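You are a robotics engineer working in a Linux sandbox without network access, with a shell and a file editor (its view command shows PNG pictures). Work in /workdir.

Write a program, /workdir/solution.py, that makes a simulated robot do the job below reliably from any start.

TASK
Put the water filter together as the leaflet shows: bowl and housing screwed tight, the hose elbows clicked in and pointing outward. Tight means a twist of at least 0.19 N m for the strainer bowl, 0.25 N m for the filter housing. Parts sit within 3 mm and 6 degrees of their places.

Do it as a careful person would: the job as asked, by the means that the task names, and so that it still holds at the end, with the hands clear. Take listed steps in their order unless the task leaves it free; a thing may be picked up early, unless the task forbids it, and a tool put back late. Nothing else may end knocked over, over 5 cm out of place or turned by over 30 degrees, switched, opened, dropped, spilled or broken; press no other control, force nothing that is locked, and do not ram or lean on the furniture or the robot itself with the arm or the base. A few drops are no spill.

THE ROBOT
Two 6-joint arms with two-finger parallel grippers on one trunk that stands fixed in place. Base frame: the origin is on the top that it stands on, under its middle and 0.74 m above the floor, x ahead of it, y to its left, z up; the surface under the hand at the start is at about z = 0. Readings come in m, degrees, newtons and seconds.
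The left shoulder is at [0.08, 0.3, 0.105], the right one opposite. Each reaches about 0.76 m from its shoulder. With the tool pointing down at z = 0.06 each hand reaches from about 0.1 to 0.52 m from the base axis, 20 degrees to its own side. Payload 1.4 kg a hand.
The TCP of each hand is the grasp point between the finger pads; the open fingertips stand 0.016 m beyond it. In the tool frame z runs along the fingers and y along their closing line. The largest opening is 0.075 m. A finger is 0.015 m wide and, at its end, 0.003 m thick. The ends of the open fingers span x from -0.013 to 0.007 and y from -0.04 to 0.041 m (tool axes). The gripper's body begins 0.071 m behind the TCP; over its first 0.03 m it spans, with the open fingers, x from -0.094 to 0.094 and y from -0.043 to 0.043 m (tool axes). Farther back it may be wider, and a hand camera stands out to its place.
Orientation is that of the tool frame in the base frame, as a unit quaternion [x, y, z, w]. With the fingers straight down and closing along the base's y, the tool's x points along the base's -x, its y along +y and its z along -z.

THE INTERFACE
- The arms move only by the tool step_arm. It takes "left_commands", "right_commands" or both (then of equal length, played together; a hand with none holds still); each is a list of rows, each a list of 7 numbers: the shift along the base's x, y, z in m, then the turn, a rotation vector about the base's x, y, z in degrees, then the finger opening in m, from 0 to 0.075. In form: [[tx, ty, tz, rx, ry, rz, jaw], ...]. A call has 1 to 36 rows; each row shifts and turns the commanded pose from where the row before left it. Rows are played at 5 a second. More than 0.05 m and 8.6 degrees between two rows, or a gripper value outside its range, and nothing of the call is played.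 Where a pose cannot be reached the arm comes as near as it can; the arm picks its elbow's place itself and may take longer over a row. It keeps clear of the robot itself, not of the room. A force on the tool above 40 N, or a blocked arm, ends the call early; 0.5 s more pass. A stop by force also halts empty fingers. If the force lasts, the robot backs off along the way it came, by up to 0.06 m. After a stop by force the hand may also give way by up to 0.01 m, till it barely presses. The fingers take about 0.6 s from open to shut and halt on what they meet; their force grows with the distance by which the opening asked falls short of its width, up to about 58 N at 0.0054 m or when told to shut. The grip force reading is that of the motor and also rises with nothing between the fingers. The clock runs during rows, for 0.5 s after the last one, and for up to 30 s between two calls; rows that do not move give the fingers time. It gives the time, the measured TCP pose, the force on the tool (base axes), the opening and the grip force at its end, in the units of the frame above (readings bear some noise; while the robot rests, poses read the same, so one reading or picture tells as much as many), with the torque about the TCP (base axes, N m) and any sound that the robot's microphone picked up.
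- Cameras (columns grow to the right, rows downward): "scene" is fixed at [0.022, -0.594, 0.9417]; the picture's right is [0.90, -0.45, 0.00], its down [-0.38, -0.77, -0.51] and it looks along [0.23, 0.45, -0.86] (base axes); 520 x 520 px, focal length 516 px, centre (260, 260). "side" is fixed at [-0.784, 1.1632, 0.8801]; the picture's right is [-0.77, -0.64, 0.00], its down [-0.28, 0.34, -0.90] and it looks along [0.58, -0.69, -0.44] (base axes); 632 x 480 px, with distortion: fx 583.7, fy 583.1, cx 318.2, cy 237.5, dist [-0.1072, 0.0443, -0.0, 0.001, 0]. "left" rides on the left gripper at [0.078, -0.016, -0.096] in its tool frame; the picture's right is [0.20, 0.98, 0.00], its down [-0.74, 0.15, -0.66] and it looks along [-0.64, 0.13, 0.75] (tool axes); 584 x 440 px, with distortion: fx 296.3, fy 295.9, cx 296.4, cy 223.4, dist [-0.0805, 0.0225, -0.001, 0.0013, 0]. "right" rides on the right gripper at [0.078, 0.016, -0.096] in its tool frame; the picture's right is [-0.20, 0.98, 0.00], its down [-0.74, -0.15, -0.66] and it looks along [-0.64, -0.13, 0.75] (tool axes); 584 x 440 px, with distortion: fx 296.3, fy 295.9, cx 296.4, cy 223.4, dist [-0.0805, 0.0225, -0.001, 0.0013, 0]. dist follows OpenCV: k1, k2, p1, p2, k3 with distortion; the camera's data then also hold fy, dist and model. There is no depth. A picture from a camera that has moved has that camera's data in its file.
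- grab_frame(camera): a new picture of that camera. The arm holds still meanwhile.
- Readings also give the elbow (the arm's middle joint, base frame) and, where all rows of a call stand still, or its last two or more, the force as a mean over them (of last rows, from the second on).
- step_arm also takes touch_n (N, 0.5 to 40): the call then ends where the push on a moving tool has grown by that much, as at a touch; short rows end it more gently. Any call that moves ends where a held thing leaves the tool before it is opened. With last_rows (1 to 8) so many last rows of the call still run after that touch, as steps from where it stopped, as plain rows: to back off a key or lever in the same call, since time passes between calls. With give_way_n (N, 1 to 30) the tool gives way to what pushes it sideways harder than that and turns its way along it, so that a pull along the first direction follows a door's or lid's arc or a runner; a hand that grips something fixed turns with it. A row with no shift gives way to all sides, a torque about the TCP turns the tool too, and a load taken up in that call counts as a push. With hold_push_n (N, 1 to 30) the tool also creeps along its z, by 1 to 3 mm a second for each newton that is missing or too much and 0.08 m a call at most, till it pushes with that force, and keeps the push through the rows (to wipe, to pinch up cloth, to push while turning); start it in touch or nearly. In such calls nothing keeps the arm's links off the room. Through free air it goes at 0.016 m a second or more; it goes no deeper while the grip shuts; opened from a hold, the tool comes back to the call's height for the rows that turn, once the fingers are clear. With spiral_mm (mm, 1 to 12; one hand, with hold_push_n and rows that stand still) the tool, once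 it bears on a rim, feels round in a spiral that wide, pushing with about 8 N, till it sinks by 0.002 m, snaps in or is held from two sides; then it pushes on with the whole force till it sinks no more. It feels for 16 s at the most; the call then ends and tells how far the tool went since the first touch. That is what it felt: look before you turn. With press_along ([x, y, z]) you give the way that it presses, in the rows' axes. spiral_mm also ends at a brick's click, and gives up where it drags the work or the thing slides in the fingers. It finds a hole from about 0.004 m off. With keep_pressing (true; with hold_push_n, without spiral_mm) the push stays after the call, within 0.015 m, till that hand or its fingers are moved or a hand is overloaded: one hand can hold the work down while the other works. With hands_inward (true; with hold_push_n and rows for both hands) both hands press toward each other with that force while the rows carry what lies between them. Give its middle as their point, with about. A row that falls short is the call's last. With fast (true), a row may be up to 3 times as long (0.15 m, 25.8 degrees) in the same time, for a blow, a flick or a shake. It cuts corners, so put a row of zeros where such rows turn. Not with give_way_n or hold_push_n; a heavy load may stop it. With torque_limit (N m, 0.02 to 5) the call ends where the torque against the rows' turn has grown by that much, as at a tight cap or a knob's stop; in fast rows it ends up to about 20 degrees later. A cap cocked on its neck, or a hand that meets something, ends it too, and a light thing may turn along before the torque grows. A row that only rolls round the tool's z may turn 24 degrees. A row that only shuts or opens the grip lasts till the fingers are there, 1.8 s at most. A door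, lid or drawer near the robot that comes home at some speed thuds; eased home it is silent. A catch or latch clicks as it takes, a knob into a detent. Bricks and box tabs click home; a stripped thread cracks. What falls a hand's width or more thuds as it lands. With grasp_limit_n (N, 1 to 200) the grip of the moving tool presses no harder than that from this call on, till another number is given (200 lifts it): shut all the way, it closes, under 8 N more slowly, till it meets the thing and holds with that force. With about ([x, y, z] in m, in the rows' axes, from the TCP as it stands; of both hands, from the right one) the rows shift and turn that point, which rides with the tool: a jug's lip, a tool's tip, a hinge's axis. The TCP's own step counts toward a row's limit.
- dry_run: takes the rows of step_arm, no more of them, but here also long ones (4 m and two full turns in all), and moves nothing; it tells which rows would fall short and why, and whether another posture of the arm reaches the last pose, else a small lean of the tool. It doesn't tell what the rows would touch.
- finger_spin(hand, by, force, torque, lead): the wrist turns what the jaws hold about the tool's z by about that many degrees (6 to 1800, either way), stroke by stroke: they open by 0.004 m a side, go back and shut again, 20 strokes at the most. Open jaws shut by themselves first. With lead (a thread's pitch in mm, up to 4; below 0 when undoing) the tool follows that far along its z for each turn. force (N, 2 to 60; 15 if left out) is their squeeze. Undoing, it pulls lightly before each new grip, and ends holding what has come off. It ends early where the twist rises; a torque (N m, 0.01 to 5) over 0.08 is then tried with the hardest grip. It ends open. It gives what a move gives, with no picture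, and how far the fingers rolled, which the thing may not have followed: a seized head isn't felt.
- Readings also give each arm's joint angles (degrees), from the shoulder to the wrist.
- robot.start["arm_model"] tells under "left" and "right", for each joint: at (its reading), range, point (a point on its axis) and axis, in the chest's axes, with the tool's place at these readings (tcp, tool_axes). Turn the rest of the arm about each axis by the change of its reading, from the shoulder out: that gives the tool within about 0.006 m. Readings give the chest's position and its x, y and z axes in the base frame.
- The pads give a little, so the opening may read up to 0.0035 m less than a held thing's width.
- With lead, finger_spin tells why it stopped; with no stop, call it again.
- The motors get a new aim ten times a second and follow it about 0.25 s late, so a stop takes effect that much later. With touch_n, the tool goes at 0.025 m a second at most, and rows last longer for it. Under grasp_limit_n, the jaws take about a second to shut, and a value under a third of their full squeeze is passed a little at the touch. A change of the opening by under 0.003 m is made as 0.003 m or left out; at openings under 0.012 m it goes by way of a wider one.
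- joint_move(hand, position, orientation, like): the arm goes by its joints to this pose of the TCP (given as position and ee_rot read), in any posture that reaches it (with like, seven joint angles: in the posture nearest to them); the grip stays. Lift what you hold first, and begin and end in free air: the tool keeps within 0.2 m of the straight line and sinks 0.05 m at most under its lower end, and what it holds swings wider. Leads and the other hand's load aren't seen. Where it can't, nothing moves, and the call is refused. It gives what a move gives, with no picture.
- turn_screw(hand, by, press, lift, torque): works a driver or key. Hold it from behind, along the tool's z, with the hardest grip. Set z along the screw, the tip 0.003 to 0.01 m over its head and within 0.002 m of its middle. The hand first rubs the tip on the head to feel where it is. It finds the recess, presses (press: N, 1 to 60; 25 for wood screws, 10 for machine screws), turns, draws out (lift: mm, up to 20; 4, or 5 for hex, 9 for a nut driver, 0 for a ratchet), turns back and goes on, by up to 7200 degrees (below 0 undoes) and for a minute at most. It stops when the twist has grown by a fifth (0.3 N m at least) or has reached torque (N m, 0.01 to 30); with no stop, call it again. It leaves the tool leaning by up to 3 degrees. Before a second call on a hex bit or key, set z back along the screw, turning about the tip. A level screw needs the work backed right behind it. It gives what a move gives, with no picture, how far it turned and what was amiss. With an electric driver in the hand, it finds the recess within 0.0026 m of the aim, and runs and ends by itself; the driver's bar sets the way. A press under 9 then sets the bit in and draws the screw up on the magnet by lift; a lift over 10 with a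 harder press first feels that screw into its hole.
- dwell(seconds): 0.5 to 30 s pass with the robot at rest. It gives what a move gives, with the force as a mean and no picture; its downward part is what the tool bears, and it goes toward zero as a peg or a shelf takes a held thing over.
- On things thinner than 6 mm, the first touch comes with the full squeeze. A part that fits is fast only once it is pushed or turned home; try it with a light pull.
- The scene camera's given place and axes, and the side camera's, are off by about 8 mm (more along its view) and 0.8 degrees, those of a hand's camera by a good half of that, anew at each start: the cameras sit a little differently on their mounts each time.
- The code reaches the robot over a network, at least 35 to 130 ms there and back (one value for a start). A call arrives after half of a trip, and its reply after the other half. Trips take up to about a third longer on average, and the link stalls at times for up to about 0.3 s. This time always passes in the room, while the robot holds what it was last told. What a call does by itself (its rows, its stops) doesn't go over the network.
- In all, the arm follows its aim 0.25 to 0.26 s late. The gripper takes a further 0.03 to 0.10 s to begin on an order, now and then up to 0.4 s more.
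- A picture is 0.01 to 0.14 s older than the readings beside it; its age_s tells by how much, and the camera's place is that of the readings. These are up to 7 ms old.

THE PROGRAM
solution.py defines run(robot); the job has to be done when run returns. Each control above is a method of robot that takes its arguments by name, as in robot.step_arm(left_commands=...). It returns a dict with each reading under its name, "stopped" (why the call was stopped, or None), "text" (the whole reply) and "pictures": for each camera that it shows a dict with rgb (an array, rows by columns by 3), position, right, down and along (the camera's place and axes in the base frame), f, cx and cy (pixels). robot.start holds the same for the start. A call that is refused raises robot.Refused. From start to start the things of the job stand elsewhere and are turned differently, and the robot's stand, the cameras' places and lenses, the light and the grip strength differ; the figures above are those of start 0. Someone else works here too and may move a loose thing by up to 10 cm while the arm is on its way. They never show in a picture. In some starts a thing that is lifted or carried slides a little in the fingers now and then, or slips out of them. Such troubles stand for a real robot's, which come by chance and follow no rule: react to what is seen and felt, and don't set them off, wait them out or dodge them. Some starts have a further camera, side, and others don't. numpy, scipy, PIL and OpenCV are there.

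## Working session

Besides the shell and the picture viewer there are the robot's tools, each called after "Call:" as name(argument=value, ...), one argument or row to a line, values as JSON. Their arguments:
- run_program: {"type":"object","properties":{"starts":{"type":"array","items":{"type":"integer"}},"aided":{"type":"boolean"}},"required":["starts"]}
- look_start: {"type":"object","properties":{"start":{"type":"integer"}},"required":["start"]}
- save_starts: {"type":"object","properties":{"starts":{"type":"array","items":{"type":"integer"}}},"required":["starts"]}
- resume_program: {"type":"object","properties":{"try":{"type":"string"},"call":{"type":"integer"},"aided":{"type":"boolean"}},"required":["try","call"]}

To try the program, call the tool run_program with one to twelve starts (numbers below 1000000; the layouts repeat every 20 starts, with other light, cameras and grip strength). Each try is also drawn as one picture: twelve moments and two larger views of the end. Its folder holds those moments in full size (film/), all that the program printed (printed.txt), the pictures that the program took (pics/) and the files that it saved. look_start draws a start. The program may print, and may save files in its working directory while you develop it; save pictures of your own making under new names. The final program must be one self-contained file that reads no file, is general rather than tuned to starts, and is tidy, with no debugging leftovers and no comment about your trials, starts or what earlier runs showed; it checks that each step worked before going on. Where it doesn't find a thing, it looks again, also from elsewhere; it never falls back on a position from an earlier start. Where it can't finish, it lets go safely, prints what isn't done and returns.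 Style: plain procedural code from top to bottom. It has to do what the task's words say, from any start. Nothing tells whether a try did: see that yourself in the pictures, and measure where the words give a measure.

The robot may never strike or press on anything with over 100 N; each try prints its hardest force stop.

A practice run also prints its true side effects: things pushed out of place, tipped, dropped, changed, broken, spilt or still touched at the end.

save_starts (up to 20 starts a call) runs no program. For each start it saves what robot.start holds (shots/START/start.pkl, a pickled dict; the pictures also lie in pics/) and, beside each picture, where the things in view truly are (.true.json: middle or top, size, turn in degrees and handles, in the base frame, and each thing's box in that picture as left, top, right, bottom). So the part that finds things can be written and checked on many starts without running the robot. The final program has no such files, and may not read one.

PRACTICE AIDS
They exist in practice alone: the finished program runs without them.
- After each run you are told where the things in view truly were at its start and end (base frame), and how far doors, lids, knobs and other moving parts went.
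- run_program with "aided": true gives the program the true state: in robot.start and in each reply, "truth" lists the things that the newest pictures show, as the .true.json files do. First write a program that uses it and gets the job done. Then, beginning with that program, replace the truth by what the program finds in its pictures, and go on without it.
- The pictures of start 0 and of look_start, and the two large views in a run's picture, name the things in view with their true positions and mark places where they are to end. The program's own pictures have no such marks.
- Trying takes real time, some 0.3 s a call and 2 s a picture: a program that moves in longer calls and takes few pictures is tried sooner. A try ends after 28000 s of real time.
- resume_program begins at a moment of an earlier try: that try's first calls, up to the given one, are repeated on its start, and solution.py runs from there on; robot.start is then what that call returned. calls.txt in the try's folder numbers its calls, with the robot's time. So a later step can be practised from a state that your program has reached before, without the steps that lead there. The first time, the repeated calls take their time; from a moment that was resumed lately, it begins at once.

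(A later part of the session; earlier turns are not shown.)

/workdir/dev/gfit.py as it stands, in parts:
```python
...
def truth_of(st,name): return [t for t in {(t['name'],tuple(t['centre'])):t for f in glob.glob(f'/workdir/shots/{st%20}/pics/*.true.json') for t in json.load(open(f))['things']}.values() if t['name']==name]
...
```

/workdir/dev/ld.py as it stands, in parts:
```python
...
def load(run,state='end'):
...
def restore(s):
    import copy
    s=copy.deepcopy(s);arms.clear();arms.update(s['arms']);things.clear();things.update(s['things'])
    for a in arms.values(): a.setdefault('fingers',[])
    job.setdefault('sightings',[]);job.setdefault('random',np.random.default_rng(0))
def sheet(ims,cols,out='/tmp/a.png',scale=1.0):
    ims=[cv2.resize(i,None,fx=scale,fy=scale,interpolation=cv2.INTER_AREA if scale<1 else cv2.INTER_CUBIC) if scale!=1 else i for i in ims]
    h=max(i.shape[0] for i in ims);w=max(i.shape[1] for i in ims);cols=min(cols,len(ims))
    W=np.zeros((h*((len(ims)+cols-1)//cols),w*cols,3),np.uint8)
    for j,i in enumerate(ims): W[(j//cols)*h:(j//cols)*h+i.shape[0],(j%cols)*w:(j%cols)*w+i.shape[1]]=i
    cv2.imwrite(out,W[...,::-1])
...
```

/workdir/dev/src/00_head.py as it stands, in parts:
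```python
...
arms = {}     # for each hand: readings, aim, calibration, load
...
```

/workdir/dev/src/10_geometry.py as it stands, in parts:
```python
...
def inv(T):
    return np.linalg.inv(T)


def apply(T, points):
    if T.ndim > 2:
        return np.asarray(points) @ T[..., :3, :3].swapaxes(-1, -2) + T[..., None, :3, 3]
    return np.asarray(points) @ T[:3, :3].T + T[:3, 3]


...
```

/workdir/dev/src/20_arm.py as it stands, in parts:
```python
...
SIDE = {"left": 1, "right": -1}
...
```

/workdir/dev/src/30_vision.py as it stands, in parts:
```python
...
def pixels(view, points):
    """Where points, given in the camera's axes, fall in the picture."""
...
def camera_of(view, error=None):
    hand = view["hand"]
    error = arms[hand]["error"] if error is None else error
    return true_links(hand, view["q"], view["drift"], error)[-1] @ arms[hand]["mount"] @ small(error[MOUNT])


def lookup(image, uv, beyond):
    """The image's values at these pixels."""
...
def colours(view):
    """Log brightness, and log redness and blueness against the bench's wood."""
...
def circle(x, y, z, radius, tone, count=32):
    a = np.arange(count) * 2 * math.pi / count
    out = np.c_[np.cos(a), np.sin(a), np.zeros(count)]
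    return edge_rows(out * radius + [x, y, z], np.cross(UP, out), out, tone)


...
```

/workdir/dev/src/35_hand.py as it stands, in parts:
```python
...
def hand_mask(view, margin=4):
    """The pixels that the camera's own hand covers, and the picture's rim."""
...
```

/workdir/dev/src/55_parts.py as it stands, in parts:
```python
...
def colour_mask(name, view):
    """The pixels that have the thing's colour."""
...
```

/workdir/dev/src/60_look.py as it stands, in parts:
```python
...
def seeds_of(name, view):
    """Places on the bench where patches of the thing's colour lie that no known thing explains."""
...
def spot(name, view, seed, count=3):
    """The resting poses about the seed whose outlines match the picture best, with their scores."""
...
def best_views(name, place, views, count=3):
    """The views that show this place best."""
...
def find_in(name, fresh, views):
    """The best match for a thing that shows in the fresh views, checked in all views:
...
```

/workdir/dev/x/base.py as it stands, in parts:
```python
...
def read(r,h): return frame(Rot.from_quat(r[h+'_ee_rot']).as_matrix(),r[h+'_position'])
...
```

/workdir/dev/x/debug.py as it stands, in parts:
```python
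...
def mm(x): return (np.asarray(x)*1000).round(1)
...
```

```bash
cd /workdir/dev; cat > t9.py <<'E'
exec(open('/workdir/dev/gfit.py').read())
C=pickle.load(open('cal007.pkl','rb'));ims=[]
for st in (0,2,3,8,12):
    D,V=load(f'007_start{st}');restore(C[st]);V=[v for v in V if v['gap']<0.003]
    for v in V: v['mask']=hand_mask(v)
    for h in SIDE: arms[h].update(q=np.radians([60*SIDE[h],-40,20,-5,0,0]),load=None)
    p=np.array(truth_of(st,RING)[0]['centre']);vs=best_views(RING,p,V,4);L=[]
    for v in vs:
        uv=pixels(v,apply(inv(camera_of(v)),p)).astype(int);c=np.dstack(colours(v))[max(uv[1]-50,0):uv[1]+50,max(uv[0]-50,0):uv[0]+50].reshape(-1,3)
        L.append(np.median(c[np.argsort(-c[:,1])[:200]],0).round(2))
    print(st,'ring',*L, [arms[h]['wood'].round(2) for h in SIDE])
    sh,pose,n=find_in(ELBOWS[1],V,V);L=[]
    for v in best_views(RING,pose[:3,3],V,4): L.append(np.median(lookup(np.dstack(colours(v)),pixels(v,apply(inv(camera_of(v))@pose,[[0,0,z] for z in(.028,.033,.038)])),0),0).round(2))
    print(st,'orange',*L)
    if st in(2,3,8):
      for name in (GAUZE,CARTRIDGE):
        p=np.array(truth_of(st,name)[0]['centre']);v=best_views(name,p,V,1)
        if v:
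            v=v[0];im=v['rgb'].copy();m=colour_mask(name,v);im[cv2.morphologyEx(m.astype(np.uint8),cv2.MORPH_GRADIENT,np.ones((2,2)))>0]=(255,0,255)
            for n,s in seeds_of(name,v): cv2.circle(im,tuple(pixels(v,apply(inv(camera_of(v)),s)).astype(int)),5,(0,255,0),2)
            ims.append(im[::-1,::-1]);print('  ',name,[(round(s,2),mm(apply(T,MIDDLE[name])-p)) for s,T in spot(name,v,p)])
sheet(ims,3)
E
python3 t9.py
```

```text
0 ring [-1.51  1.29 -0.  ] [-1.56  1.34  0.  ] [-1.42  1.21 -0.03] [-1.54  1.27  0.  ] [array([ 4.84,  0.18, -0.41], dtype=float32), array([ 4.98,  0.22, -0.45], dtype=float32)]
0 orange [-0.42  0.52 -1.17] [-0.56  0.55 -1.2 ] [-0.44  0.54 -1.3 ] [-0.14  0.34 -0.27]
2 ring [-1.4   1.09 -0.19] [-1.44  1.11 -0.16] [-1.42  1.12 -0.27] [-1.27  1.   -0.33] [array([ 5.19,  0.17, -0.41], dtype=float32), array([ 5.16,  0.15, -0.38], dtype=float32)]
2 orange [-0.74  0.44 -0.18] [-0.91  0.63 -0.73] [-0.25  0.39 -1.19] [-0.39  0.44 -1.21]
   gauze strainer [(np.float64(0.61), array([-4. , -1.1,  0. ])), (np.float64(0.31), array([13.1,  4.6, -7. ])), (np.float64(0.29), array([-1.1,  7.4, -7. ]))]
   filter cartridge [(np.float64(0.53), array([-8. ,  3.4,  0. ])), (np.float64(0.42), array([-13.7, -19.4, -21. ])), (np.float64(0.27), array([-30.9, -19.4, -21. ]))]
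3 ring [-1.62  1.28 -0.15] [-1.27  1.13 -0.12] [-1.67  1.33 -0.  ] [-1.19  1.19  0.07] [array([ 4.67,  0.24, -0.6 ], dtype=float32), array([ 4.93,  0.21, -0.5 ], dtype=float32)]
3 orange [-0.29  0.39 -0.5 ] [-0.07  0.24 -0.23] [-0.06  0.26 -0.31] [ 0.1   0.17 -0.23]
   gauze strainer [(np.float64(0.72), array([-15.4,   7.4,   0. ])), (np.float64(0.48), array([-9.7, 13.1, -7. ])), (np.float64(0.36), array([ 4.6, 18.9, -7. ]))]
   filter cartridge [(np.float64(0.65), array([-13.7,   3.4,   0. ])), (np.float64(0.53), array([-19.4,  20.6, -21. ])), (np.float64(0.36), array([ 37.7,  32. , -21. ]))]
8 ring [-1.28  1.16 -0.05] [-1.34  1.18 -0.04] [-1.19  1.12 -0.01] [-1.47  1.27 -0.03] [array([ 5.  ,  0.19, -0.5 ], dtype=float32), array([ 5.05,  0.15, -0.41], dtype=float32)]
8 orange [-0.35  0.46 -1.  ] [-0.34  0.45 -0.9 ] [-0.31  0.42 -0.78] [-0.46  0.51 -0.95]
   gauze strainer [(np.float64(0.79), array([ 1.7, 10.3,  0. ])), (np.float64(0.43), array([10.3, 13.1, -7. ])), (np.float64(0.3), array([18.9,  7.4, -7. ]))]
   filter cartridge [(np.float64(0.54), array([-2.3, 14.9,  0. ])), (np.float64(0.31), array([  9.1,  -2.3, -21. ])), (np.float64(0.27), array([ 20.6,   9.1, -21. ]))]
12 ring [-1.4   1.26  0.02] [-1.78  1.33  0.03] [-1.76  1.32 -0.1 ] [-1.6   1.31  0.06] [array([ 5.01,  0.19, -0.49], dtype=float32), array([ 4.97,  0.22, -0.53], dtype=float32)]
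12 orange [-0.49  0.56 -0.84] [-0.65  0.63 -0.99] [-0.74  0.66 -0.99]
```

```bash
cd /workdir/dev; ls -la . src x; wc -l src/*.py; cat src/00_head.py src/10_geometry.py src/15_solids.py src/20_arm.py
```

```text
.:
total 1884
drwxr-xr-x 4 agent agent   4096 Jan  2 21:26 .
drwxr-xr-x 7 agent agent   4096 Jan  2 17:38 ..
-rw-r--r-- 1 agent agent    408 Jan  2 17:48 build.py
-rw-r--r-- 1 agent agent 383309 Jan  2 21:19 cal007.pkl
-rw-r--r-- 1 agent agent   1105 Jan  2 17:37 crop.py
-rw-r--r-- 1 agent agent   5169 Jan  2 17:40 g_common.py
-rw-r--r-- 1 agent agent   1732 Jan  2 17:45 g_fing.py
-rw-r--r-- 1 agent agent   3418 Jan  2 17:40 g_head.py
-rw-r--r-- 1 agent agent   2174 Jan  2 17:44 g_head2.py
-rw-r--r-- 1 agent agent   2349 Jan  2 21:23 gfit.py
-rw-r--r-- 1 agent agent   1941 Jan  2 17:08 ground.py
-rw-r--r-- 1 agent agent    927 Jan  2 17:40 head_fit.pkl
-rw-r--r-- 1 agent agent   2968 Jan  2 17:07 kfit.py
-rw-r--r-- 1 agent agent   2686 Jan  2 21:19 ld.py
-rw-r--r-- 1 agent agent    797 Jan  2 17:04 load.py
-rw-r--r-- 1 agent agent    732 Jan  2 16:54 mont.py
-rw-r--r-- 1 agent agent   1552 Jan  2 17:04 sfm1.py
-rw-r--r-- 1 agent agent   3152 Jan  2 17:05 sfm2.py
-rw-r--r-- 1 agent agent 574740 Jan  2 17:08 sfm_g.pkl
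-rw-r--r-- 1 agent agent 844628 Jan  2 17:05 sfm_out.pkl
drwxr-xr-x 2 agent agent   4096 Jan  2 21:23 src
-rw-r--r-- 1 agent agent    834 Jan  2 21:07 t1.py
-rw-r--r-- 1 agent agent   1655 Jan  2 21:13 t2.py
-rw-r--r-- 1 agent agent    982 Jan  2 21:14 t3.py
-rw-r--r-- 1 agent agent   3674 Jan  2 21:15 t4.py
-rw-r--r-- 1 agent agent    628 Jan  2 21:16 t5.py
-rw-r--r-- 1 agent agent   2230 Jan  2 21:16 t6.py
-rw-r--r-- 1 agent agent   2464 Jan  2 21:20 t7.py
-rw-r--r-- 1 agent agent    694 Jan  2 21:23 t8.py
-rw-r--r-- 1 agent agent   1510 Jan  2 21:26 t9.py
drwxr-xr-x 2 agent agent   4096 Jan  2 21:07 x

src:
total 84
drwxr-xr-x 2 agent agent  4096 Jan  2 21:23 .
drwxr-xr-x 4 agent agent  4096 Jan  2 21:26 ..
-rw-r--r-- 1 agent agent   408 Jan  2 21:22 00_head.py
-rw-r--r-- 1 agent agent  2382 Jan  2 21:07 10_geometry.py
-rw-r--r-- 1 agent agent  3363 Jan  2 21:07 15_solids.py
-rw-r--r-- 1 agent agent  4256 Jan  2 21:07 20_arm.py
-rw-r--r-- 1 agent agent 11992 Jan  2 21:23 30_vision.py
-rw-r--r-- 1 agent agent  3731 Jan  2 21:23 35_hand.py
-rw-r--r-- 1 agent agent  3915 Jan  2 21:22 40_motion.py
-rw-r--r-- 1 agent agent  6581 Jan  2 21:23 50_head.py
-rw-r--r-- 1 agent agent  6363 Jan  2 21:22 55_parts.py
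-rw-r--r-- 1 agent agent  5323 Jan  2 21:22 58_space.py
-rw-r--r-- 1 agent agent 10282 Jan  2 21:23 60_look.py

x:
total 40
drwxr-xr-x 2 agent agent 4096 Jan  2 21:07 .
drwxr-xr-x 4 agent agent 4096 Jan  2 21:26 ..
-rw-r--r-- 1 agent agent 5060 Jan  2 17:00 base.py
-rw-r--r-- 1 agent agent 1511 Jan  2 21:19 debug.py
-rw-r--r-- 1 agent agent  678 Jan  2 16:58 e1.py
-rw-r--r-- 1 agent agent  938 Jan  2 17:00 e2.py
-rw-r--r-- 1 agent agent 1918 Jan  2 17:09 e3.py
-rw-r--r-- 1 agent agent 2639 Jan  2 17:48 e4.py
-rw-r--r-- 1 agent agent 3068 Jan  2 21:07 e5.py
   17 src/00_head.py
   87 src/10_geometry.py
   74 src/15_solids.py
   99 src/20_arm.py
  242 src/30_vision.py
   77 src/35_hand.py
   92 src/40_motion.py
  122 src/50_head.py
  118 src/55_parts.py
  118 src/58_space.py
  194 src/60_look.py
 1240 total
import math

import cv2
import numpy as np
from scipy.sparse.csgraph import dijkstra
from scipy.spatial.transform import Rotation

MM = 0.001
DEG = math.pi / 180
X, Y, Z = range(3)
UP = np.array([0.0, 0.0, 1.0])

job = {}      # the robot, the pictures of the head, what is done
arms = {}     # for each hand: readings, aim, calibration, load
things = {}   # the last known pose of each thing on the bench


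# ---------------------------------------------------------------- geometry

def turned(axis, a):
    """The pose, or array of poses, turned by a about one of the axes."""
    T = np.zeros(np.shape(a) + (4, 4))
    u, v = (axis + 1) % 3, (axis + 2) % 3
    T[..., u, u] = T[..., v, v] = np.cos(a)
    T[..., v, u], T[..., u, v] = np.sin(a), -np.sin(a)
    T[..., axis, axis] = T[..., 3, 3] = 1
    return T


def rotm(v):
    return cv2.Rodrigues(np.array(v, float))[0]


def rotvec(R):
    v = 0.5 * np.array([R[2, 1] - R[1, 2], R[0, 2] - R[2, 0], R[1, 0] - R[0, 1]])
    s, c = math.sqrt(v @ v), 0.5 * (R[0, 0] + R[1, 1] + R[2, 2] - 1)
    if c < -0.99:
        return Rotation.from_matrix(R).as_rotvec()
    return v * (math.atan2(s, c) / s) if s > 1e-12 else v


def frame(R=None, p=(0, 0, 0)):
    """The pose, or array of poses, with this rotation and place."""
    R = np.eye(3) if R is None else R
    T = np.zeros(np.broadcast_shapes(R.shape[:-2], np.shape(p)[:-1]) + (4, 4))
    T[..., :3, :3], T[..., :3, 3], T[..., 3, 3] = R, p, 1
    return T


def shift(x=0.0, y=0.0, z=0.0):
    return frame(None, (x, y, z))


def inv(T):
    return np.linalg.inv(T)


def apply(T, points):
    if T.ndim > 2:
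        return np.asarray(points) @ T[..., :3, :3].swapaxes(-1, -2) + T[..., None, :3, 3]
    return np.asarray(points) @ T[:3, :3].T + T[:3, 3]


def small(x):
    """The pose of a shift x[:3] and a rotation vector x[3:]."""
    return frame(rotm(x[3:6]), x[:3])


def difference(A, B):
    """Shift and rotation vector from pose A to pose B, in A's axes."""
    D = inv(A) @ B
    return np.r_[D[:3, 3], rotvec(D[:3, :3])]


def norm(v):
    return np.linalg.norm(v, axis=-1)


def unit(v):
    v = np.asarray(v, float)
    return v / np.maximum(norm(v), 1e-12)[..., None]


def angle(u, v):
    return math.acos(np.clip(unit(u) @ unit(v), -1, 1))


def wrap(a):
    return (a + math.pi) % (2 * math.pi) - math.pi


def axes(z, x):
    """The rotation with this z axis whose x axis is nearest to x."""
    z = unit(z)
    y = unit(np.cross(z, x) + 1e-7 * np.cross(z, [0.8, 0.48, 0.36]))
    return np.stack(np.broadcast_arrays(np.cross(y, z), y, z), -1)


def between(A, B, k):
    """The pose a fraction k of the straight way from A to B."""
    turn = rotm(k * rotvec(B[:3, :3] @ A[:3, :3].T))
    return frame(turn @ A[:3, :3], A[:3, 3] + k * (B[:3, 3] - A[:3, 3]))


# ---------------------------------------------------------------- solids
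# A solid is (is it round?, pose, half sizes): a box, or a cylinder along its z.

def tube(radius, low, high, x=0.0, y=0.0):
    return True, shift(x, y, (low + high) / 2), np.array([radius, radius, (high - low) / 2])


def rod(start, end, radius):
    start, end = np.array(start, float), np.array(end, float)
    return True, frame(axes(end - start, UP), (start + end) / 2), np.array([radius, radius, norm(end - start) / 2])


def box(low, high):
    low, high = np.array(low, float), np.array(high, float)
    return False, frame(None, (low + high) / 2), (high - low) / 2


def placed(T, solids):
    return [(is_round, T @ pose, half) for is_round, pose, half in solids]


def hidden(points, eye, solids, pad=0.0):
    """Which points lie behind or in one of the solids, seen from the eye (or eyes)."""
    result = np.zeros(np.broadcast_shapes(np.shape(points), np.shape(eye))[:-1], bool)
    for is_round, pose, half in solids:
        back, half = inv(pose), half + pad
        p = apply(back, points)
        d = apply(back, eye) - p + 1e-12
        a, b = (-half - p) / d, (half - p) / d
        enter, leave = np.minimum(a, b), np.maximum(a, b)
        if is_round:
            A, B = (d[..., :2] ** 2).sum(-1), (p[..., :2] * d[..., :2]).sum(-1)
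            root = np.sqrt(np.maximum(B * B - A * ((p[..., :2] ** 2).sum(-1) - half[0] ** 2), 0))
            enter[..., 0], leave[..., 0] = (-B - root) / A, (-B + root) / A
        result |= np.maximum(enter.max(-1), 0) < np.minimum(leave.min(-1), 1)
    return result


def outside(points, is_round, half):
    """How far points, given in a solid's axes, are outside of it."""
    d = abs(points) - half
    d[..., 0] = np.where(is_round, np.hypot(points[..., 0], points[..., 1]) - half[..., 0], d[..., 0])
    d[..., 1] = np.where(is_round, -1, d[..., 1])
    return norm(np.maximum(d, 0)) + np.minimum(d.max(-1), 0)


def skin(solids, spacing):
    """Points all over the solids' surfaces."""
    points = []
    for is_round, pose, half in solids:
        counts = np.ceil(2 * half / spacing).astype(int) + 1 + 2 * is_round * np.array([1, 1, 0])
        grid = np.stack(np.meshgrid(*(np.linspace(-1, 1, n) for n in counts)), -1).reshape(-1, 3)
        grid = grid[abs(grid).max(1) > 0.999]
        if is_round:
            grid[:, :2] = unit(grid[:, :2]) * abs(grid[:, :2]).max(1)[:, None]
        points.append(apply(pose, grid * half))
    return np.vstack(points)


def nearness(poses, points, solids, cap=0.04):
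    """For each pose of a cloud of points, its distance from the solids, up to cap."""
    is_round, backs, halves = (np.array(x) for x in zip(*[(r, inv(pose), half) for r, pose, half in solids]))
    middle = (points.max(0) + points.min(0)) / 2
    centres = np.einsum("sij,nj->nsi", backs[:, :3], poses @ np.r_[middle, 1])
    near = np.argwhere(outside(centres, is_round, halves) - norm(points - middle).max() < cap)
    result = np.full(len(poses), cap)
    for k in range(0, len(near), 2000):
        n, s = near[k:k + 2000].T
        T = (backs[s] @ poses[n]).astype(np.float32)
        local = points.astype(np.float32) @ T[:, :3, :3].transpose(0, 2, 1) + T[:, None, :3, 3]
        np.minimum.at(result, n, outside(local, is_round[s, None], halves[s, None].astype(np.float32)).min(1))
    return result


# ---------------------------------------------------------------- the arms
# Joints: base yaw, shoulder, elbow, wrist pitch, wrist yaw, roll; all zero
# with the upper arm upright and the tool pointing down.

SIDE = {"left": 1, "right": -1}
OTHER = {"left": "right", "right": "left"}
LOW = np.radians([-140, -85, -66, -178, -75, -118])
HIGH = np.radians([140, 115, 85, -2, 75, 118])
JOINT_AXIS = (Z, Y, Y, Y, X, Z)
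LINK = np.array([[0, 0, 0], [0.02, 0, 0.105], [0, 0, 0.264], [0.245, 0, 0.06], [0, 0, -0.074], [0, 0, 0]])
FLANGE = frame(np.diag([-1.0, 1, -1]), (-0.044, 0, -0.1663))
OPEN = 0.075

# What the readings don't tell: the base's pose, the joints' zero, their sag
# under weight, their play, and the camera's place on the hand.
BASE, ZERO, SAG, PLAY, MOUNT = (slice(k, k + 6) for k in range(0, 30, 6))
ERROR_USUAL = np.r_[0, 0, -2 * MM, np.radians([0, -0.7, 0, 0, 0.4, 0, 0, 0, 0]),
                    np.radians([0, 0.03, 0.04, 0.28, 0.7, 0, -0.11, 0, 0, 0, -0.01, -0.03]), np.zeros(6)]
ERROR_SPREAD = np.r_[[2.5 * MM] * 3, np.radians([0.4, 0.6, 0.5, 1, 1, 1, 2.2, 2.5, 3]),
                     np.radians([1e-3, 0.03, 0.06, 0.2, 0.4, 1e-3, 0.04, 0.02, 0.02, 0.02, 0.04, 0.04]),
                     [4.5 * MM] * 3, [0.45 * DEG] * 3]


def base_of(hand):
    return shift(0.06, 0.3 * SIDE[hand], 0)


def links(base, q):
    """The frames of the six joints and the tool, for any array of joint angles."""
    q = np.asarray(q, float)
    T, frames = base, []
    for j, axis in enumerate(JOINT_AXIS):
        step = turned(axis, q[..., j])
        step[..., :3, 3] = LINK[j]
        T = T @ step
        frames.append(T)
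    return frames + [T @ FLANGE]


def solve_joints(base, tool):
    """Joint angles for any array of tool poses; NaN where out of reach."""
    T = inv(base) @ tool @ inv(FLANGE)
    x, y, z = T[..., 0, 3], T[..., 1, 3], T[..., 2, 3]
    yaw = np.arctan2(y, x)
    c, s = np.cos(yaw)[..., None], np.sin(yaw)[..., None]
    out, across = c * T[..., 0, :3] + s * T[..., 1, :3], c * T[..., 1, :3] - s * T[..., 0, :3]
    pitch = np.arctan2(out[..., 2], T[..., 2, 2])
    u = np.hypot(x, y) - LINK[1, 0] - LINK[4, 2] * np.sin(pitch)
    v = z - LINK[1, 2] - LINK[4, 2] * np.cos(pitch)
    upper, fore = LINK[2, 2], norm(LINK[3])
    cosine = (u * u + v * v - upper ** 2 - fore ** 2) / (2 * upper * fore)
    bend = np.arccos(np.where(abs(cosine) < 1, cosine, np.nan))
    shoulder = np.arctan2(u, v) - np.arctan2(fore * np.sin(bend), upper + fore * cosine)
    elbow = bend - math.atan2(LINK[3, 0], LINK[3, 2])
    return np.stack([yaw, shoulder, elbow, pitch - shoulder - elbow, -np.arcsin(np.clip(across[..., 2], -1, 1)),
                     np.arctan2(across[..., 0], across[..., 1])], -1)


def joint_margin(q):
    """How far the nearest joint is from its end; negative beyond it or out of reach."""
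    return np.nan_to_num(np.minimum(q - LOW, HIGH - q), nan=-1.0).min(-1)


def weight_torques(q):
    """Roughly what the arm's own weight asks of each joint, in N m."""
    upper, fore, pitch = q[..., 1], q[..., 1] + q[..., 2], q[..., 1] + q[..., 2] + q[..., 3]
    wrist = -np.sin(pitch) * (1.1 + 0.62 * np.cos(q[..., 4]))
    elbow = wrist + 5.3 * np.cos(fore) + 1.5 * np.sin(fore)
    none = np.zeros_like(pitch)
    return np.stack([none, elbow + 8.4 * np.sin(upper) - 6, elbow - 6, wrist,
                     -0.62 * np.cos(pitch) * np.sin(q[..., 4]), none], -1)


def true_links(hand, q, drift, error):
    """The true frames of an arm whose motors read q and last moved the way of drift."""
    return links(base_of(hand) @ small(error[BASE]),
                 q + error[ZERO] + error[SAG] * weight_torques(q) + error[PLAY] * drift)


def joints_for(hand, tool, drift=0.0):
    """The motor readings at which the tool truly has this pose."""
    error = arms[hand]["error"]
    q = solve_joints(base_of(hand) @ small(error[BASE]), tool) - error[ZERO]
    return q - error[SAG] * weight_torques(q) - error[PLAY] * drift


def tool_at(hand, q):
    return true_links(hand, q, 0.0, arms[hand]["error"])[-1]


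def tool_now(hand):
    arm = arms[hand]
    return true_links(hand, arm["q"], arm["drift"], arm["error"])[-1]


def mount_of(hand):
    return arms[hand]["mount"] @ small(arms[hand]["error"][MOUNT])
```

```bash
cd /workdir/dev; cat src/30_vision.py src/35_hand.py src/40_motion.py
```

```text
# ---------------------------------------------------------------- pictures and edges
# An outline is an array with a row for each point on a thing's visible edges:
# place, direction of the edge, outward direction, and the mix of log colours
# that is greater inside than outside.

GREEN, RED, BLUE = (-1, 1, 0), (1, -1, 0), (-0.7, -0.3, 1)
WHITE, GREY, WOODY = (0, 0, 1), (-1, 0, 1), (1, 0, -1)
LIGHT, DARK = (0.33, 0.33, 0.33), (-0.33, -0.33, -0.33)
LENS_LIMIT = 2.2


def pixels(view, points):
    """Where points, given in the camera's axes, fall in the picture."""
    k1, k2, p1, p2 = view["dist"][:4]
    z = np.maximum(points[..., 2], 1e-3)
    x, y = points[..., 0] / z, points[..., 1] / z
    r2 = np.minimum(x * x + y * y, LENS_LIMIT)
    k = 1 + k1 * r2 + k2 * r2 * r2
    return np.stack([view["f"] * (x * k + 2 * p1 * x * y + p2 * (r2 + 2 * x * x)) + view["cx"],
                     view["fy"] * (y * k + p1 * (r2 + 2 * y * y) + 2 * p2 * x * y) + view["cy"]], -1)


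def rays(view, uv):
    """Directions, in the camera's axes, in which these pixels look."""
    K = np.array([[view["f"], 0, view["cx"]], [0, view["fy"], view["cy"]], [0, 0, 1]])
    flat = cv2.undistortPoints(np.array(uv, float).reshape(-1, 1, 2), K, view["dist"])[:, 0]
    return unit(np.c_[flat, np.ones(len(flat))])


def on_level(view, uv, height):
    """Where these pixels meet the level of that height."""
    camera = camera_of(view)
    way = rays(view, uv) @ camera[:3, :3].T
    return camera[:3, 3] + way * ((height - camera[2, 3]) / np.minimum(way[:, 2], -0.02))[:, None]


def camera_of(view, error=None):
    hand = view["hand"]
    error = arms[hand]["error"] if error is None else error
    return true_links(hand, view["q"], view["drift"], error)[-1] @ arms[hand]["mount"] @ small(error[MOUNT])


def lookup(image, uv, beyond):
    """The image's values at these pixels."""
    u, v = np.clip(np.rint(np.moveaxis(uv, -1, 0)), -1, 1e4).astype(int)
    height, width = image.shape[:2]
    inside = (u >= 0) & (u < width) & (v >= 0) & (v < height)
    values = image[np.clip(v, 0, height - 1), np.clip(u, 0, width - 1)]
    values[~inside] = beyond
    return values


def colours(view):
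    """Log brightness, and log redness and blueness against the bench's wood."""
    if "colours" not in view:
        logs = np.log(cv2.GaussianBlur(view["rgb"].astype(np.float32), (0, 0), 0.9) + 8)
        maps = np.dstack([logs[..., 1], logs[..., 0] - logs[..., 1], logs[..., 2] - logs[..., 1]])
        sample = maps[::6, ::6][~view["mask"][::6, ::6]]
        woody = (sample[:, 1] > 0) & (sample[:, 1] < 0.5) & (sample[:, 2] < -0.25) & (sample[:, 2] > -1)
        if woody.sum() > 150:
            arms[view["hand"]]["wood"] = np.median(sample[woody], 0)
        view["colours"] = maps - arms[view["hand"]].get("wood", np.array([4.9, 0.22, -0.52], np.float32))
    return np.moveaxis(view["colours"], -1, 0)


def blobs(mask, least):
    """The connected patches of a mask, as arrays of pixels, largest first."""
    count, labels, stats, _ = cv2.connectedComponentsWithStats(mask.astype(np.uint8))
    found = []
    for k in sorted(range(1, count), key=lambda k: -stats[k, 4]):
        x, y, w, h, area = stats[k]
        if area >= least:
            found.append(np.argwhere(labels[y:y + h, x:x + w] == k)[:, ::-1] + [x, y])
    return found


def edge_rows(places, along, outward, tone):
    rows = np.empty((len(places), 12))
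    rows[:, 0:3], rows[:, 3:6], rows[:, 6:9], rows[:, 9:12] = places, along, outward, tone
    return rows


def circle(x, y, z, radius, tone, count=32):
    a = np.arange(count) * 2 * math.pi / count
    out = np.c_[np.cos(a), np.sin(a), np.zeros(count)]
    return edge_rows(out * radius + [x, y, z], np.cross(UP, out), out, tone)


def segment(start, end, outward, tone, count):
    start, end = np.array(start, float), np.array(end, float)
    return edge_rows(start + (end - start) * ((np.arange(count) + 0.5) / count)[:, None], unit(end - start), outward, tone)


def facing(rows, eye):
    """Above zero where an edge's outward direction is toward the eye."""
    return (unit(eye - rows[:, :3]) * rows[:, 6:9]).sum(1)


def flanks(x, y, low, high, radius, tone, eye, count=8):
    """The two lines that bound an upright cylinder."""
    away = math.hypot(eye[0] - x, eye[1] - y)
    if away < 1.5 * radius or away < 0.15 * abs(eye[2] - high):
        return np.zeros((0, 12))
    lines = []
    for side in (-1, 1):
        a = math.atan2(eye[1] - y, eye[0] - x) + side * math.acos(radius / away)
        out = np.array([math.cos(a), math.sin(a), 0])
        lines.append(segment(out * radius + [x, y, low], out * radius + [x, y, high], out, tone, count))
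    return np.vstack(lines)


def lathe(profile, tone, eye, spacing=0.003):
    """The silhouette of a convex round thing. profile lists radius and height from its
    bottom to its top; an end is left out where the radius is given as negative."""
    profile = np.array(profile, float)
    radii, heights = abs(profile[:, 0]), profile[:, 1]
    faces = np.vstack([[0, -1], unit(np.c_[np.diff(heights), -np.diff(radii)]), [0, 1]])
    rows = []
    for k, (radius, z) in enumerate(zip(radii, heights)):
        if profile[k, 0] > 0:
            ring = circle(0, 0, z, radius, tone, int(np.clip(2 * math.pi * radius / spacing, 20, 56)))
            sight = eye - ring[:, :3]
            below, above = (ring[:, 6:9] * out + UP * up for out, up in faces[k:k + 2])
            ring[:, 6:9] = unit(below + above)
            rows.append(ring[(sight * below).sum(1) * (sight * above).sum(1) < 0])
        if k and z - heights[k - 1] > 0.006:
            rows.append(flanks(0, 0, heights[k - 1], z, (radius + radii[k - 1]) / 2, tone, eye,
                               int(np.clip((z - heights[k - 1]) / spacing, 5, 20))))
    return np.vstack(rows)


def box_outline(solid, tone, eye, spacing):
    """The silhouette of a box."""
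    _, pose, half = solid
    eye, rows, axis = apply(inv(pose), eye), [], np.eye(3)
    for k in range(3):
        for a in (axis[k - 1], -axis[k - 1]):
            for b in (axis[k - 2], -axis[k - 2]):
                middle, along = (a + b) * half, axis[k] * half * 0.94
                if ((eye - middle) @ a) * ((eye - middle) @ b) < 0 and half[k] > spacing:
                    rows.append(segment(middle - along, middle + along, unit(a + b), tone, int(2 * half[k] / spacing)))
    return moved(pose, np.vstack(rows + [np.zeros((0, 12))]))


def toward(rows, eye, least=0.15):
    """The edges on the side that is turned to the eye."""
    return rows[facing(rows, eye) > least]


def unhidden(rows, eye, solids):
    return rows[~hidden(rows[:, :3], eye, solids, MM)]


def moved(T, rows):
    return np.c_[apply(T, rows[:, :3]), rows[:, 3:6] @ T[:3, :3].T, rows[:, 6:9] @ T[:3, :3].T, rows[:, 9:]]


def seek_edges(rgb, uv, normal, tone, reach):
    """How far along each normal the edge lies, in pixels, and how strong it is."""
    steps = np.arange(-reach - 3, reach + 3.01, 0.5)
    grid = uv[:, None] + steps[None, :, None] * normal[:, None]
    beside = (normal[:, ::-1] * [0.8, -0.8])[:, None]
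    profile = sum(cv2.remap(rgb, (grid + k * beside).astype(np.float32), None, cv2.INTER_LINEAR,
                            borderMode=cv2.BORDER_REPLICATE).astype(np.float32) for k in (-1, 0, 1)) / 3
    level = np.einsum("nsc,nc->ns", np.log(profile + 12), tone)
    drop = level[:, 4:-8] - level[:, 8:-4]
    best = np.argmax(drop * np.exp(-0.5 * (steps[6:-6] / (reach + 1)) ** 2), 1)
    row = np.arange(len(best))
    window = profile[row[:, None], best[:, None] + np.arange(1, 12)]
    inside, outside = window[:, :2].mean(1), window[:, -2:].mean(1)
    contrast = inside - outside
    share = np.einsum("nsc,nc->ns", window[:, 2:-2] - outside[:, None], contrast) / ((contrast ** 2).sum(1)[:, None] + 1e-6)
    return steps[best + 6] + 0.5 * (np.clip(share, -0.2, 1.2).sum(1) - 3.5), drop[row, best]


def project_edges(view, seen, rows):
    """The pixels of edges, their outward normals there, and how far they move along
    these as the thing shifts along its axes."""
    points = apply(seen, rows[:, :3])
    uv = pixels(view, points)
    slope = np.stack([pixels(view, points + 1e-6 * seen[:3, k]) - uv for k in range(3)], -1) / 1e-6
    normal = unit(np.einsum("nik,nk->ni", slope, rows[:, 3:6]))[:, ::-1] * [1, -1]
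    pull = np.einsum("ni,nik->nk", normal, slope)
    sign = np.where((pull * rows[:, 6:9]).sum(1) < 0, -1, 1)[:, None]
    return uv, normal * sign, pull * sign


def match_edges(view, seen, outline, reach, screens=()):
    """Compares a thing's outline with the picture. seen is its pose in the camera's
    axes, screens are solids in those axes that may hide it. Returns the edges' offsets,
    their change with the pose, their normals, whether each was found, and their tones."""
    rows = outline(inv(seen)[:3, 3])
    points = apply(seen, rows[:, :3])
    keep = (points[:, 2] > 0.03) & ~lookup(view["mask"], pixels(view, points), True)
    keep[keep] = ~hidden(points[keep], np.zeros(3), screens, MM)
    rows = rows[keep]
    uv, normal, pull = project_edges(view, seen, rows)
    offset, strength = seek_edges(view["rgb"], uv, normal, rows[:, 9:], reach) if len(rows) else (np.zeros(0),) * 2
    return offset, np.c_[pull, np.cross(rows[:, :3], pull)], normal, strength > 0.07, rows[:, 9:]


def fit_pose(pose, prior, outline, sights, reaches=(8, 5, 3, 2), tolerance=0.9):
    """Moves a thing from pose until its outline lies on the edges in all sights (view,
    camera pose, screens, how many pixels that camera may be off). prior is the information
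    matrix that ties it to where it began. Blur may widen or narrow all edges of one tone.
    Returns the pose, the edges' information, the share of edges that fit, and their number."""
    start, edge_noise, blur = pose, 0.8, 0.3
    backs = [inv(sight[1]) for sight in sights]
    screens = [in_the_way(placed(back, sight[2]), apply(back @ pose, outline(inv(back @ pose)[:3, 3])[:, :3]))
               for back, sight in zip(backs, sights)]
    slid = np.zeros((len(sights), 2))
    for reach in reaches:
        found = [match_edges(dict(view, cx=view["cx"] + du, cy=view["cy"] + dv), back @ pose, outline, reach, solids)
                 for (view, *_), (du, dv), back, solids in zip(sights, slid, backs, screens)]
        offset, slope, normal, good, tones = (np.concatenate(x) for x in zip(*found))
        which = np.repeat(np.eye(len(sights)), [len(x[0]) for x in found], 0)
        kinds = tones @ [1, 3.1, 9.7]
        slope = np.c_[slope, which * normal[:, :1], which * normal[:, 1:], kinds[:, None] == np.unique(kinds)]
        slack = np.r_[np.ones(6), [sight[3] + 1e-3 for sight in sights] * 2, [blur] * len(np.unique(kinds))]
        ties, drawn = np.diag(1 / slack ** 2), np.zeros(len(slack))
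        ties[:6, :6], drawn[:6 + slid.size] = prior, np.r_[difference(start, pose), slid.T.ravel()]
        step = 0 * drawn
        for scale in (1.0, 0.5, 0.3, 0.2, 0.2):
            width = scale * reach * tolerance + 0.1
            weight = good / (1 + ((offset - slope @ step) / width) ** 2) ** 2 / edge_noise ** 2
            info = slope.T @ (slope * weight[:, None]) + ties
            step = np.linalg.solve(info, slope.T @ (weight * offset) - ties @ drawn)
        pose, slid = pose @ small(step), slid + step[6:6 + slid.size].reshape(2, -1).T
    fits = int((good & (abs(offset - slope @ step) < tolerance)).sum())
    return pose, np.linalg.inv(np.linalg.inv(info)[:6, :6]) - prior, fits / max(len(offset), 1), fits


def in_the_way(solids, points):
    """Those of the solids, in a camera's axes, that hide or nearly hide some of the points."""
    return [solid for solid in solids if hidden(points[::3], np.zeros(3), [solid], 0.015).any()]


def spread(place, turn):
    """An information matrix from standard deviations along and about a thing's axes."""
    return np.diag(1 / np.r_[np.broadcast_to(place, 3), np.broadcast_to(turn, 3)] ** 2)


# ---------------------------------------------------------------- the robot's shape

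# Sections through a finger: z, its back and front x, its inner and outer y from the pad.
FINGER = np.array([[16, -4, 5.5, 0, 2], [6, -13, 7, 0, 3.3], [-12, -30, 7.5, 0.8, 6], [-37, -53, 7.5, 1.8, 17],
                   [-50, -93, 8, 2.5, 25], [-71, -94, 8, 2.5, 26]]) * MM
GRIPPER = [box((-0.094, -0.043, -0.09), (0.008, 0.043, -0.071)), box((-0.094, -0.035, -0.104), (-0.012, 0.035, -0.09))]
LIMBS = {1: [rod((0, 0, 0), (0, 0, 0.264), 0.03), rod((0, -0.04, 0), (0, 0.04, 0), 0.036)],
         2: [rod((0.03, 0, 0.06), (0.245, 0, 0.06), 0.03), rod((0, -0.04, 0), (0, 0.04, 0), 0.036),
             rod((0, 0, 0), (0.05, 0, 0.06), 0.04)],
         3: [rod((0, -0.038, 0), (0, 0.038, 0), 0.032), rod((0.03, 0, -0.068), (0.093, 0, -0.068), 0.035)],
         4: [tube(0.031, -0.07, 0.035)]}
LIMB_POINTS = {k: skin(solids, 0.02) for k, solids in LIMBS.items()}
UPPER_ARM_POINTS = LIMB_POINTS[1][LIMB_POINTS[1][:, 2] > 0.08]
GRIPPER_POINTS = skin(GRIPPER, 0.015)
PEDESTAL = [tube(0.045, 0, 0.085), box((-0.036, -0.1, 0), (0.036, 0.1, 0.004))]
MAST = [tube(0.058, 0, 0.075, 0.005), rod((0.005, 0, 0.05), (-0.17, 0, 0.62), 0.032)]


def finger_corners(side, gap):
    """The four corners of each section of one finger, in the tool's axes."""
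    return np.array([[[x, side * (gap / 2 + y), z] for x in (back, front) for y in (inner, outer)]
                     for z, back, front, inner, outer in FINGER])


def finger_skin():
    """Points all over a shut finger, closest together at its tip."""
    points = []
    for z in np.array([16, 12, 6, 0, -6, -12, -20, -28, -37, -43, -50, -60, -71]) * MM:
        back, front, inner, outer = (np.interp(-z, -FINGER[:, 0], FINGER[:, k]) for k in range(1, 5))
        for x in np.linspace(back, front, int((front - back) / (0.006 if z > -0.015 else 0.011)) + 2):
            points += [[x, y, z] for y in (inner, outer)]
    return np.array(points)


FINGER_POINTS = finger_skin()


def finger_points(side, gap):
    return (FINGER_POINTS + [0, gap / 2, 0]) * [1, side, 1]


def camera_solids(hand):
    y = -0.017 * SIDE[hand]
    return [box((0.07, y - 0.015, -0.125), (0.1, y + 0.015, -0.091)), rod((-0.015, y / 3, -0.117), (0.08, y, -0.113), 0.007)]


def hand_solids(hand, gap):
    """The gripper with its fingers and camera, roughly, in the tool's axes."""
    solids = GRIPPER + camera_solids(hand)
    for side in (-1, 1):
        corners = finger_corners(side, gap)
        solids += [box(corners[k:k + 2].min((0, 1)), corners[k:k + 2].max((0, 1))) for k in range(len(corners) - 1)]
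    return solids


def arm_solids(hand):
    arm = arms[hand]
    frames = true_links(hand, arm["q"], arm["drift"], arm["error"])
    return [solid for k in LIMBS for solid in placed(frames[k], LIMBS[k])] + placed(frames[-1], hand_solids(hand, arm["gap"]))


def hand_mask(view, margin=4):
    """The pixels that the camera's own hand covers, and the picture's rim."""
    mask = np.zeros(view["border"].shape, np.uint8)
    back = inv(mount_of(view["hand"]))
    pieces = []
    for side in (-1, 1):
        corners = finger_corners(side, view["gap"])
        pieces += [corners[k:k + 2].reshape(-1, 3) for k in range(len(corners) - 1)]
    half = max(view["gap"] / 2 + 0.027, 0.05)
    for y in np.linspace(-half, half, 5)[:-1]:
        pieces.append(np.array([[x, y + dy, z] for x in (-0.094, 0.006) for dy in (0, half / 2) for z in (-0.069, -0.1)]))
    for piece in pieces:
        cv2.fillConvexPoly(mask, cv2.convexHull(np.rint(pixels(view, apply(back, piece))).astype(np.int32)), 1)
    return (cv2.dilate(mask, cv2.getStructuringElement(cv2.MORPH_ELLIPSE, (2 * margin + 1,) * 2)) > 0) | view["border"]


# ---------------------------------------------------------------- talking to the robot

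def take_readings(reply):
    for hand, arm in arms.items():
        s, j = SIDE[hand], reply[hand + "_joint angles"]
        q = np.radians([-s * j[0], j[1], j[3] - 90, j[4] - 90, s * (j[5] - 90), s * j[6]])
        read = frame(links(base_of(hand), q)[-1][:3, :3], reply[hand + "_position"])
        refined = solve_joints(base_of(hand), read)
        arm["q"] = refined if np.all(abs(refined - q) < DEG) else q
        arm["gap"] = reply[hand + "_finger_gap"]
        arm["force"] = np.array(reply.get(hand + "_mean force", reply[hand + "_force"]))
        arm["torque"] = np.array(reply[hand + "_ft_torque"])
    return reply


def set_up(robot):
    job.clear()
    things.clear()
    job.update(robot=robot, sightings=[], done=[], unknown=0.1, random=np.random.default_rng(0))
    for hand in SIDE:
        arms[hand] = dict(drift=np.zeros(6), error=ERROR_USUAL, jaw=OPEN, load=None)
    take_readings(robot.start)
    for hand, arm in arms.items():
        picture = robot.start["pictures"][hand]
        camera = frame(axes(picture["along"], picture["right"]), picture["position"])
        arm["mount"] = inv(links(base_of(hand), arm["q"])[-1]) @ camera
        arm["aim"] = arm["q"]
        arm["lens"] = lens_of(picture)


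def lens_of(picture):
    border = np.ones(picture["rgb"].shape[:2], bool)
    border[4:-4, 4:-4] = False
    return dict(f=picture["f"], fy=picture.get("fy", picture["f"]), cx=picture["cx"], cy=picture["cy"],
                dist=np.array(picture.get("dist", np.zeros(5)), float), border=border)


def snap(hand):
    """A new view from this hand's camera."""
    arm = arms[hand]
    picture = job["robot"].grab_frame(camera=hand)["pictures"][hand]
    view = dict(arm["lens"], rgb=np.ascontiguousarray(picture["rgb"][..., :3], np.uint8), hand=hand,
                q=arm["q"], drift=arm["drift"], gap=arm["gap"])
    view["mask"] = hand_mask(view)
    return view


def rows_for(hand, path):
    poses = links(base_of(hand), np.array([arms[hand]["aim"], *path]))[-1]
    return [[*map(float, B[:3, 3] - A[:3, 3]), *map(float, np.degrees(rotvec(B[:3, :3] @ A[:3, :3].T))),
             float(arms[hand]["jaw"])] for A, B in zip(poses, poses[1:])]


def play(hand, path, rest=2, **options):
    """Sends the arm through these joint angles. Returns the last reply; its "cut"
    tells whether the move ended early."""
    arm = arms[hand]
    path = list(path) + [path[-1]] * rest
    while True:
        part, path = path[:36], path[36:]
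        reply = take_readings(job["robot"].step_arm(**{hand + "_commands": rows_for(hand, part)}, **options))
        reply["cut"] = bool(reply["stopped"]) or "out of reach" in reply["text"]
        for q in [arm["q"]] if reply["cut"] else part:
            arm["drift"] = np.clip(arm["drift"] + (q - arm["aim"]) / (0.4 * DEG), -1, 1)
            arm["aim"] = q
        if reply["cut"] or not path:
            return reply


def joint_line(hand, start, goal, step=0.03, turn=7 * DEG):
    """Rows of joint angles from start to goal that ease in and out."""
    count = 1
    while True:
        k = np.linspace(0, 1, count + 1)
        path = start + (goal - start) * (0.5 * k + 0.25 * (1 - np.cos(math.pi * k)))[:, None]
        poses = links(base_of(hand), path)[-1]
        cosines = (np.einsum("nij,nij->n", poses[1:, :3, :3], poses[:-1, :3, :3]) - 1) / 2
        over = max(norm(np.diff(poses[:, :3, 3], axis=0)).max() / step, math.acos(min(cosines.min(), 1)) / turn)
        if over <= 1:
            return list(path[1:])
        count = max(count + 1, int(count * over))


def swing(hand, goal, **options):
    return play(hand, joint_line(hand, arms[hand]["aim"], np.asarray(goal)), **options)


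def set_jaw(hand, gap, **options):
    arms[hand]["jaw"] = min(max(gap, 0.0), OPEN)
    return play(hand, [arms[hand]["aim"]], rest=3, **options)
```

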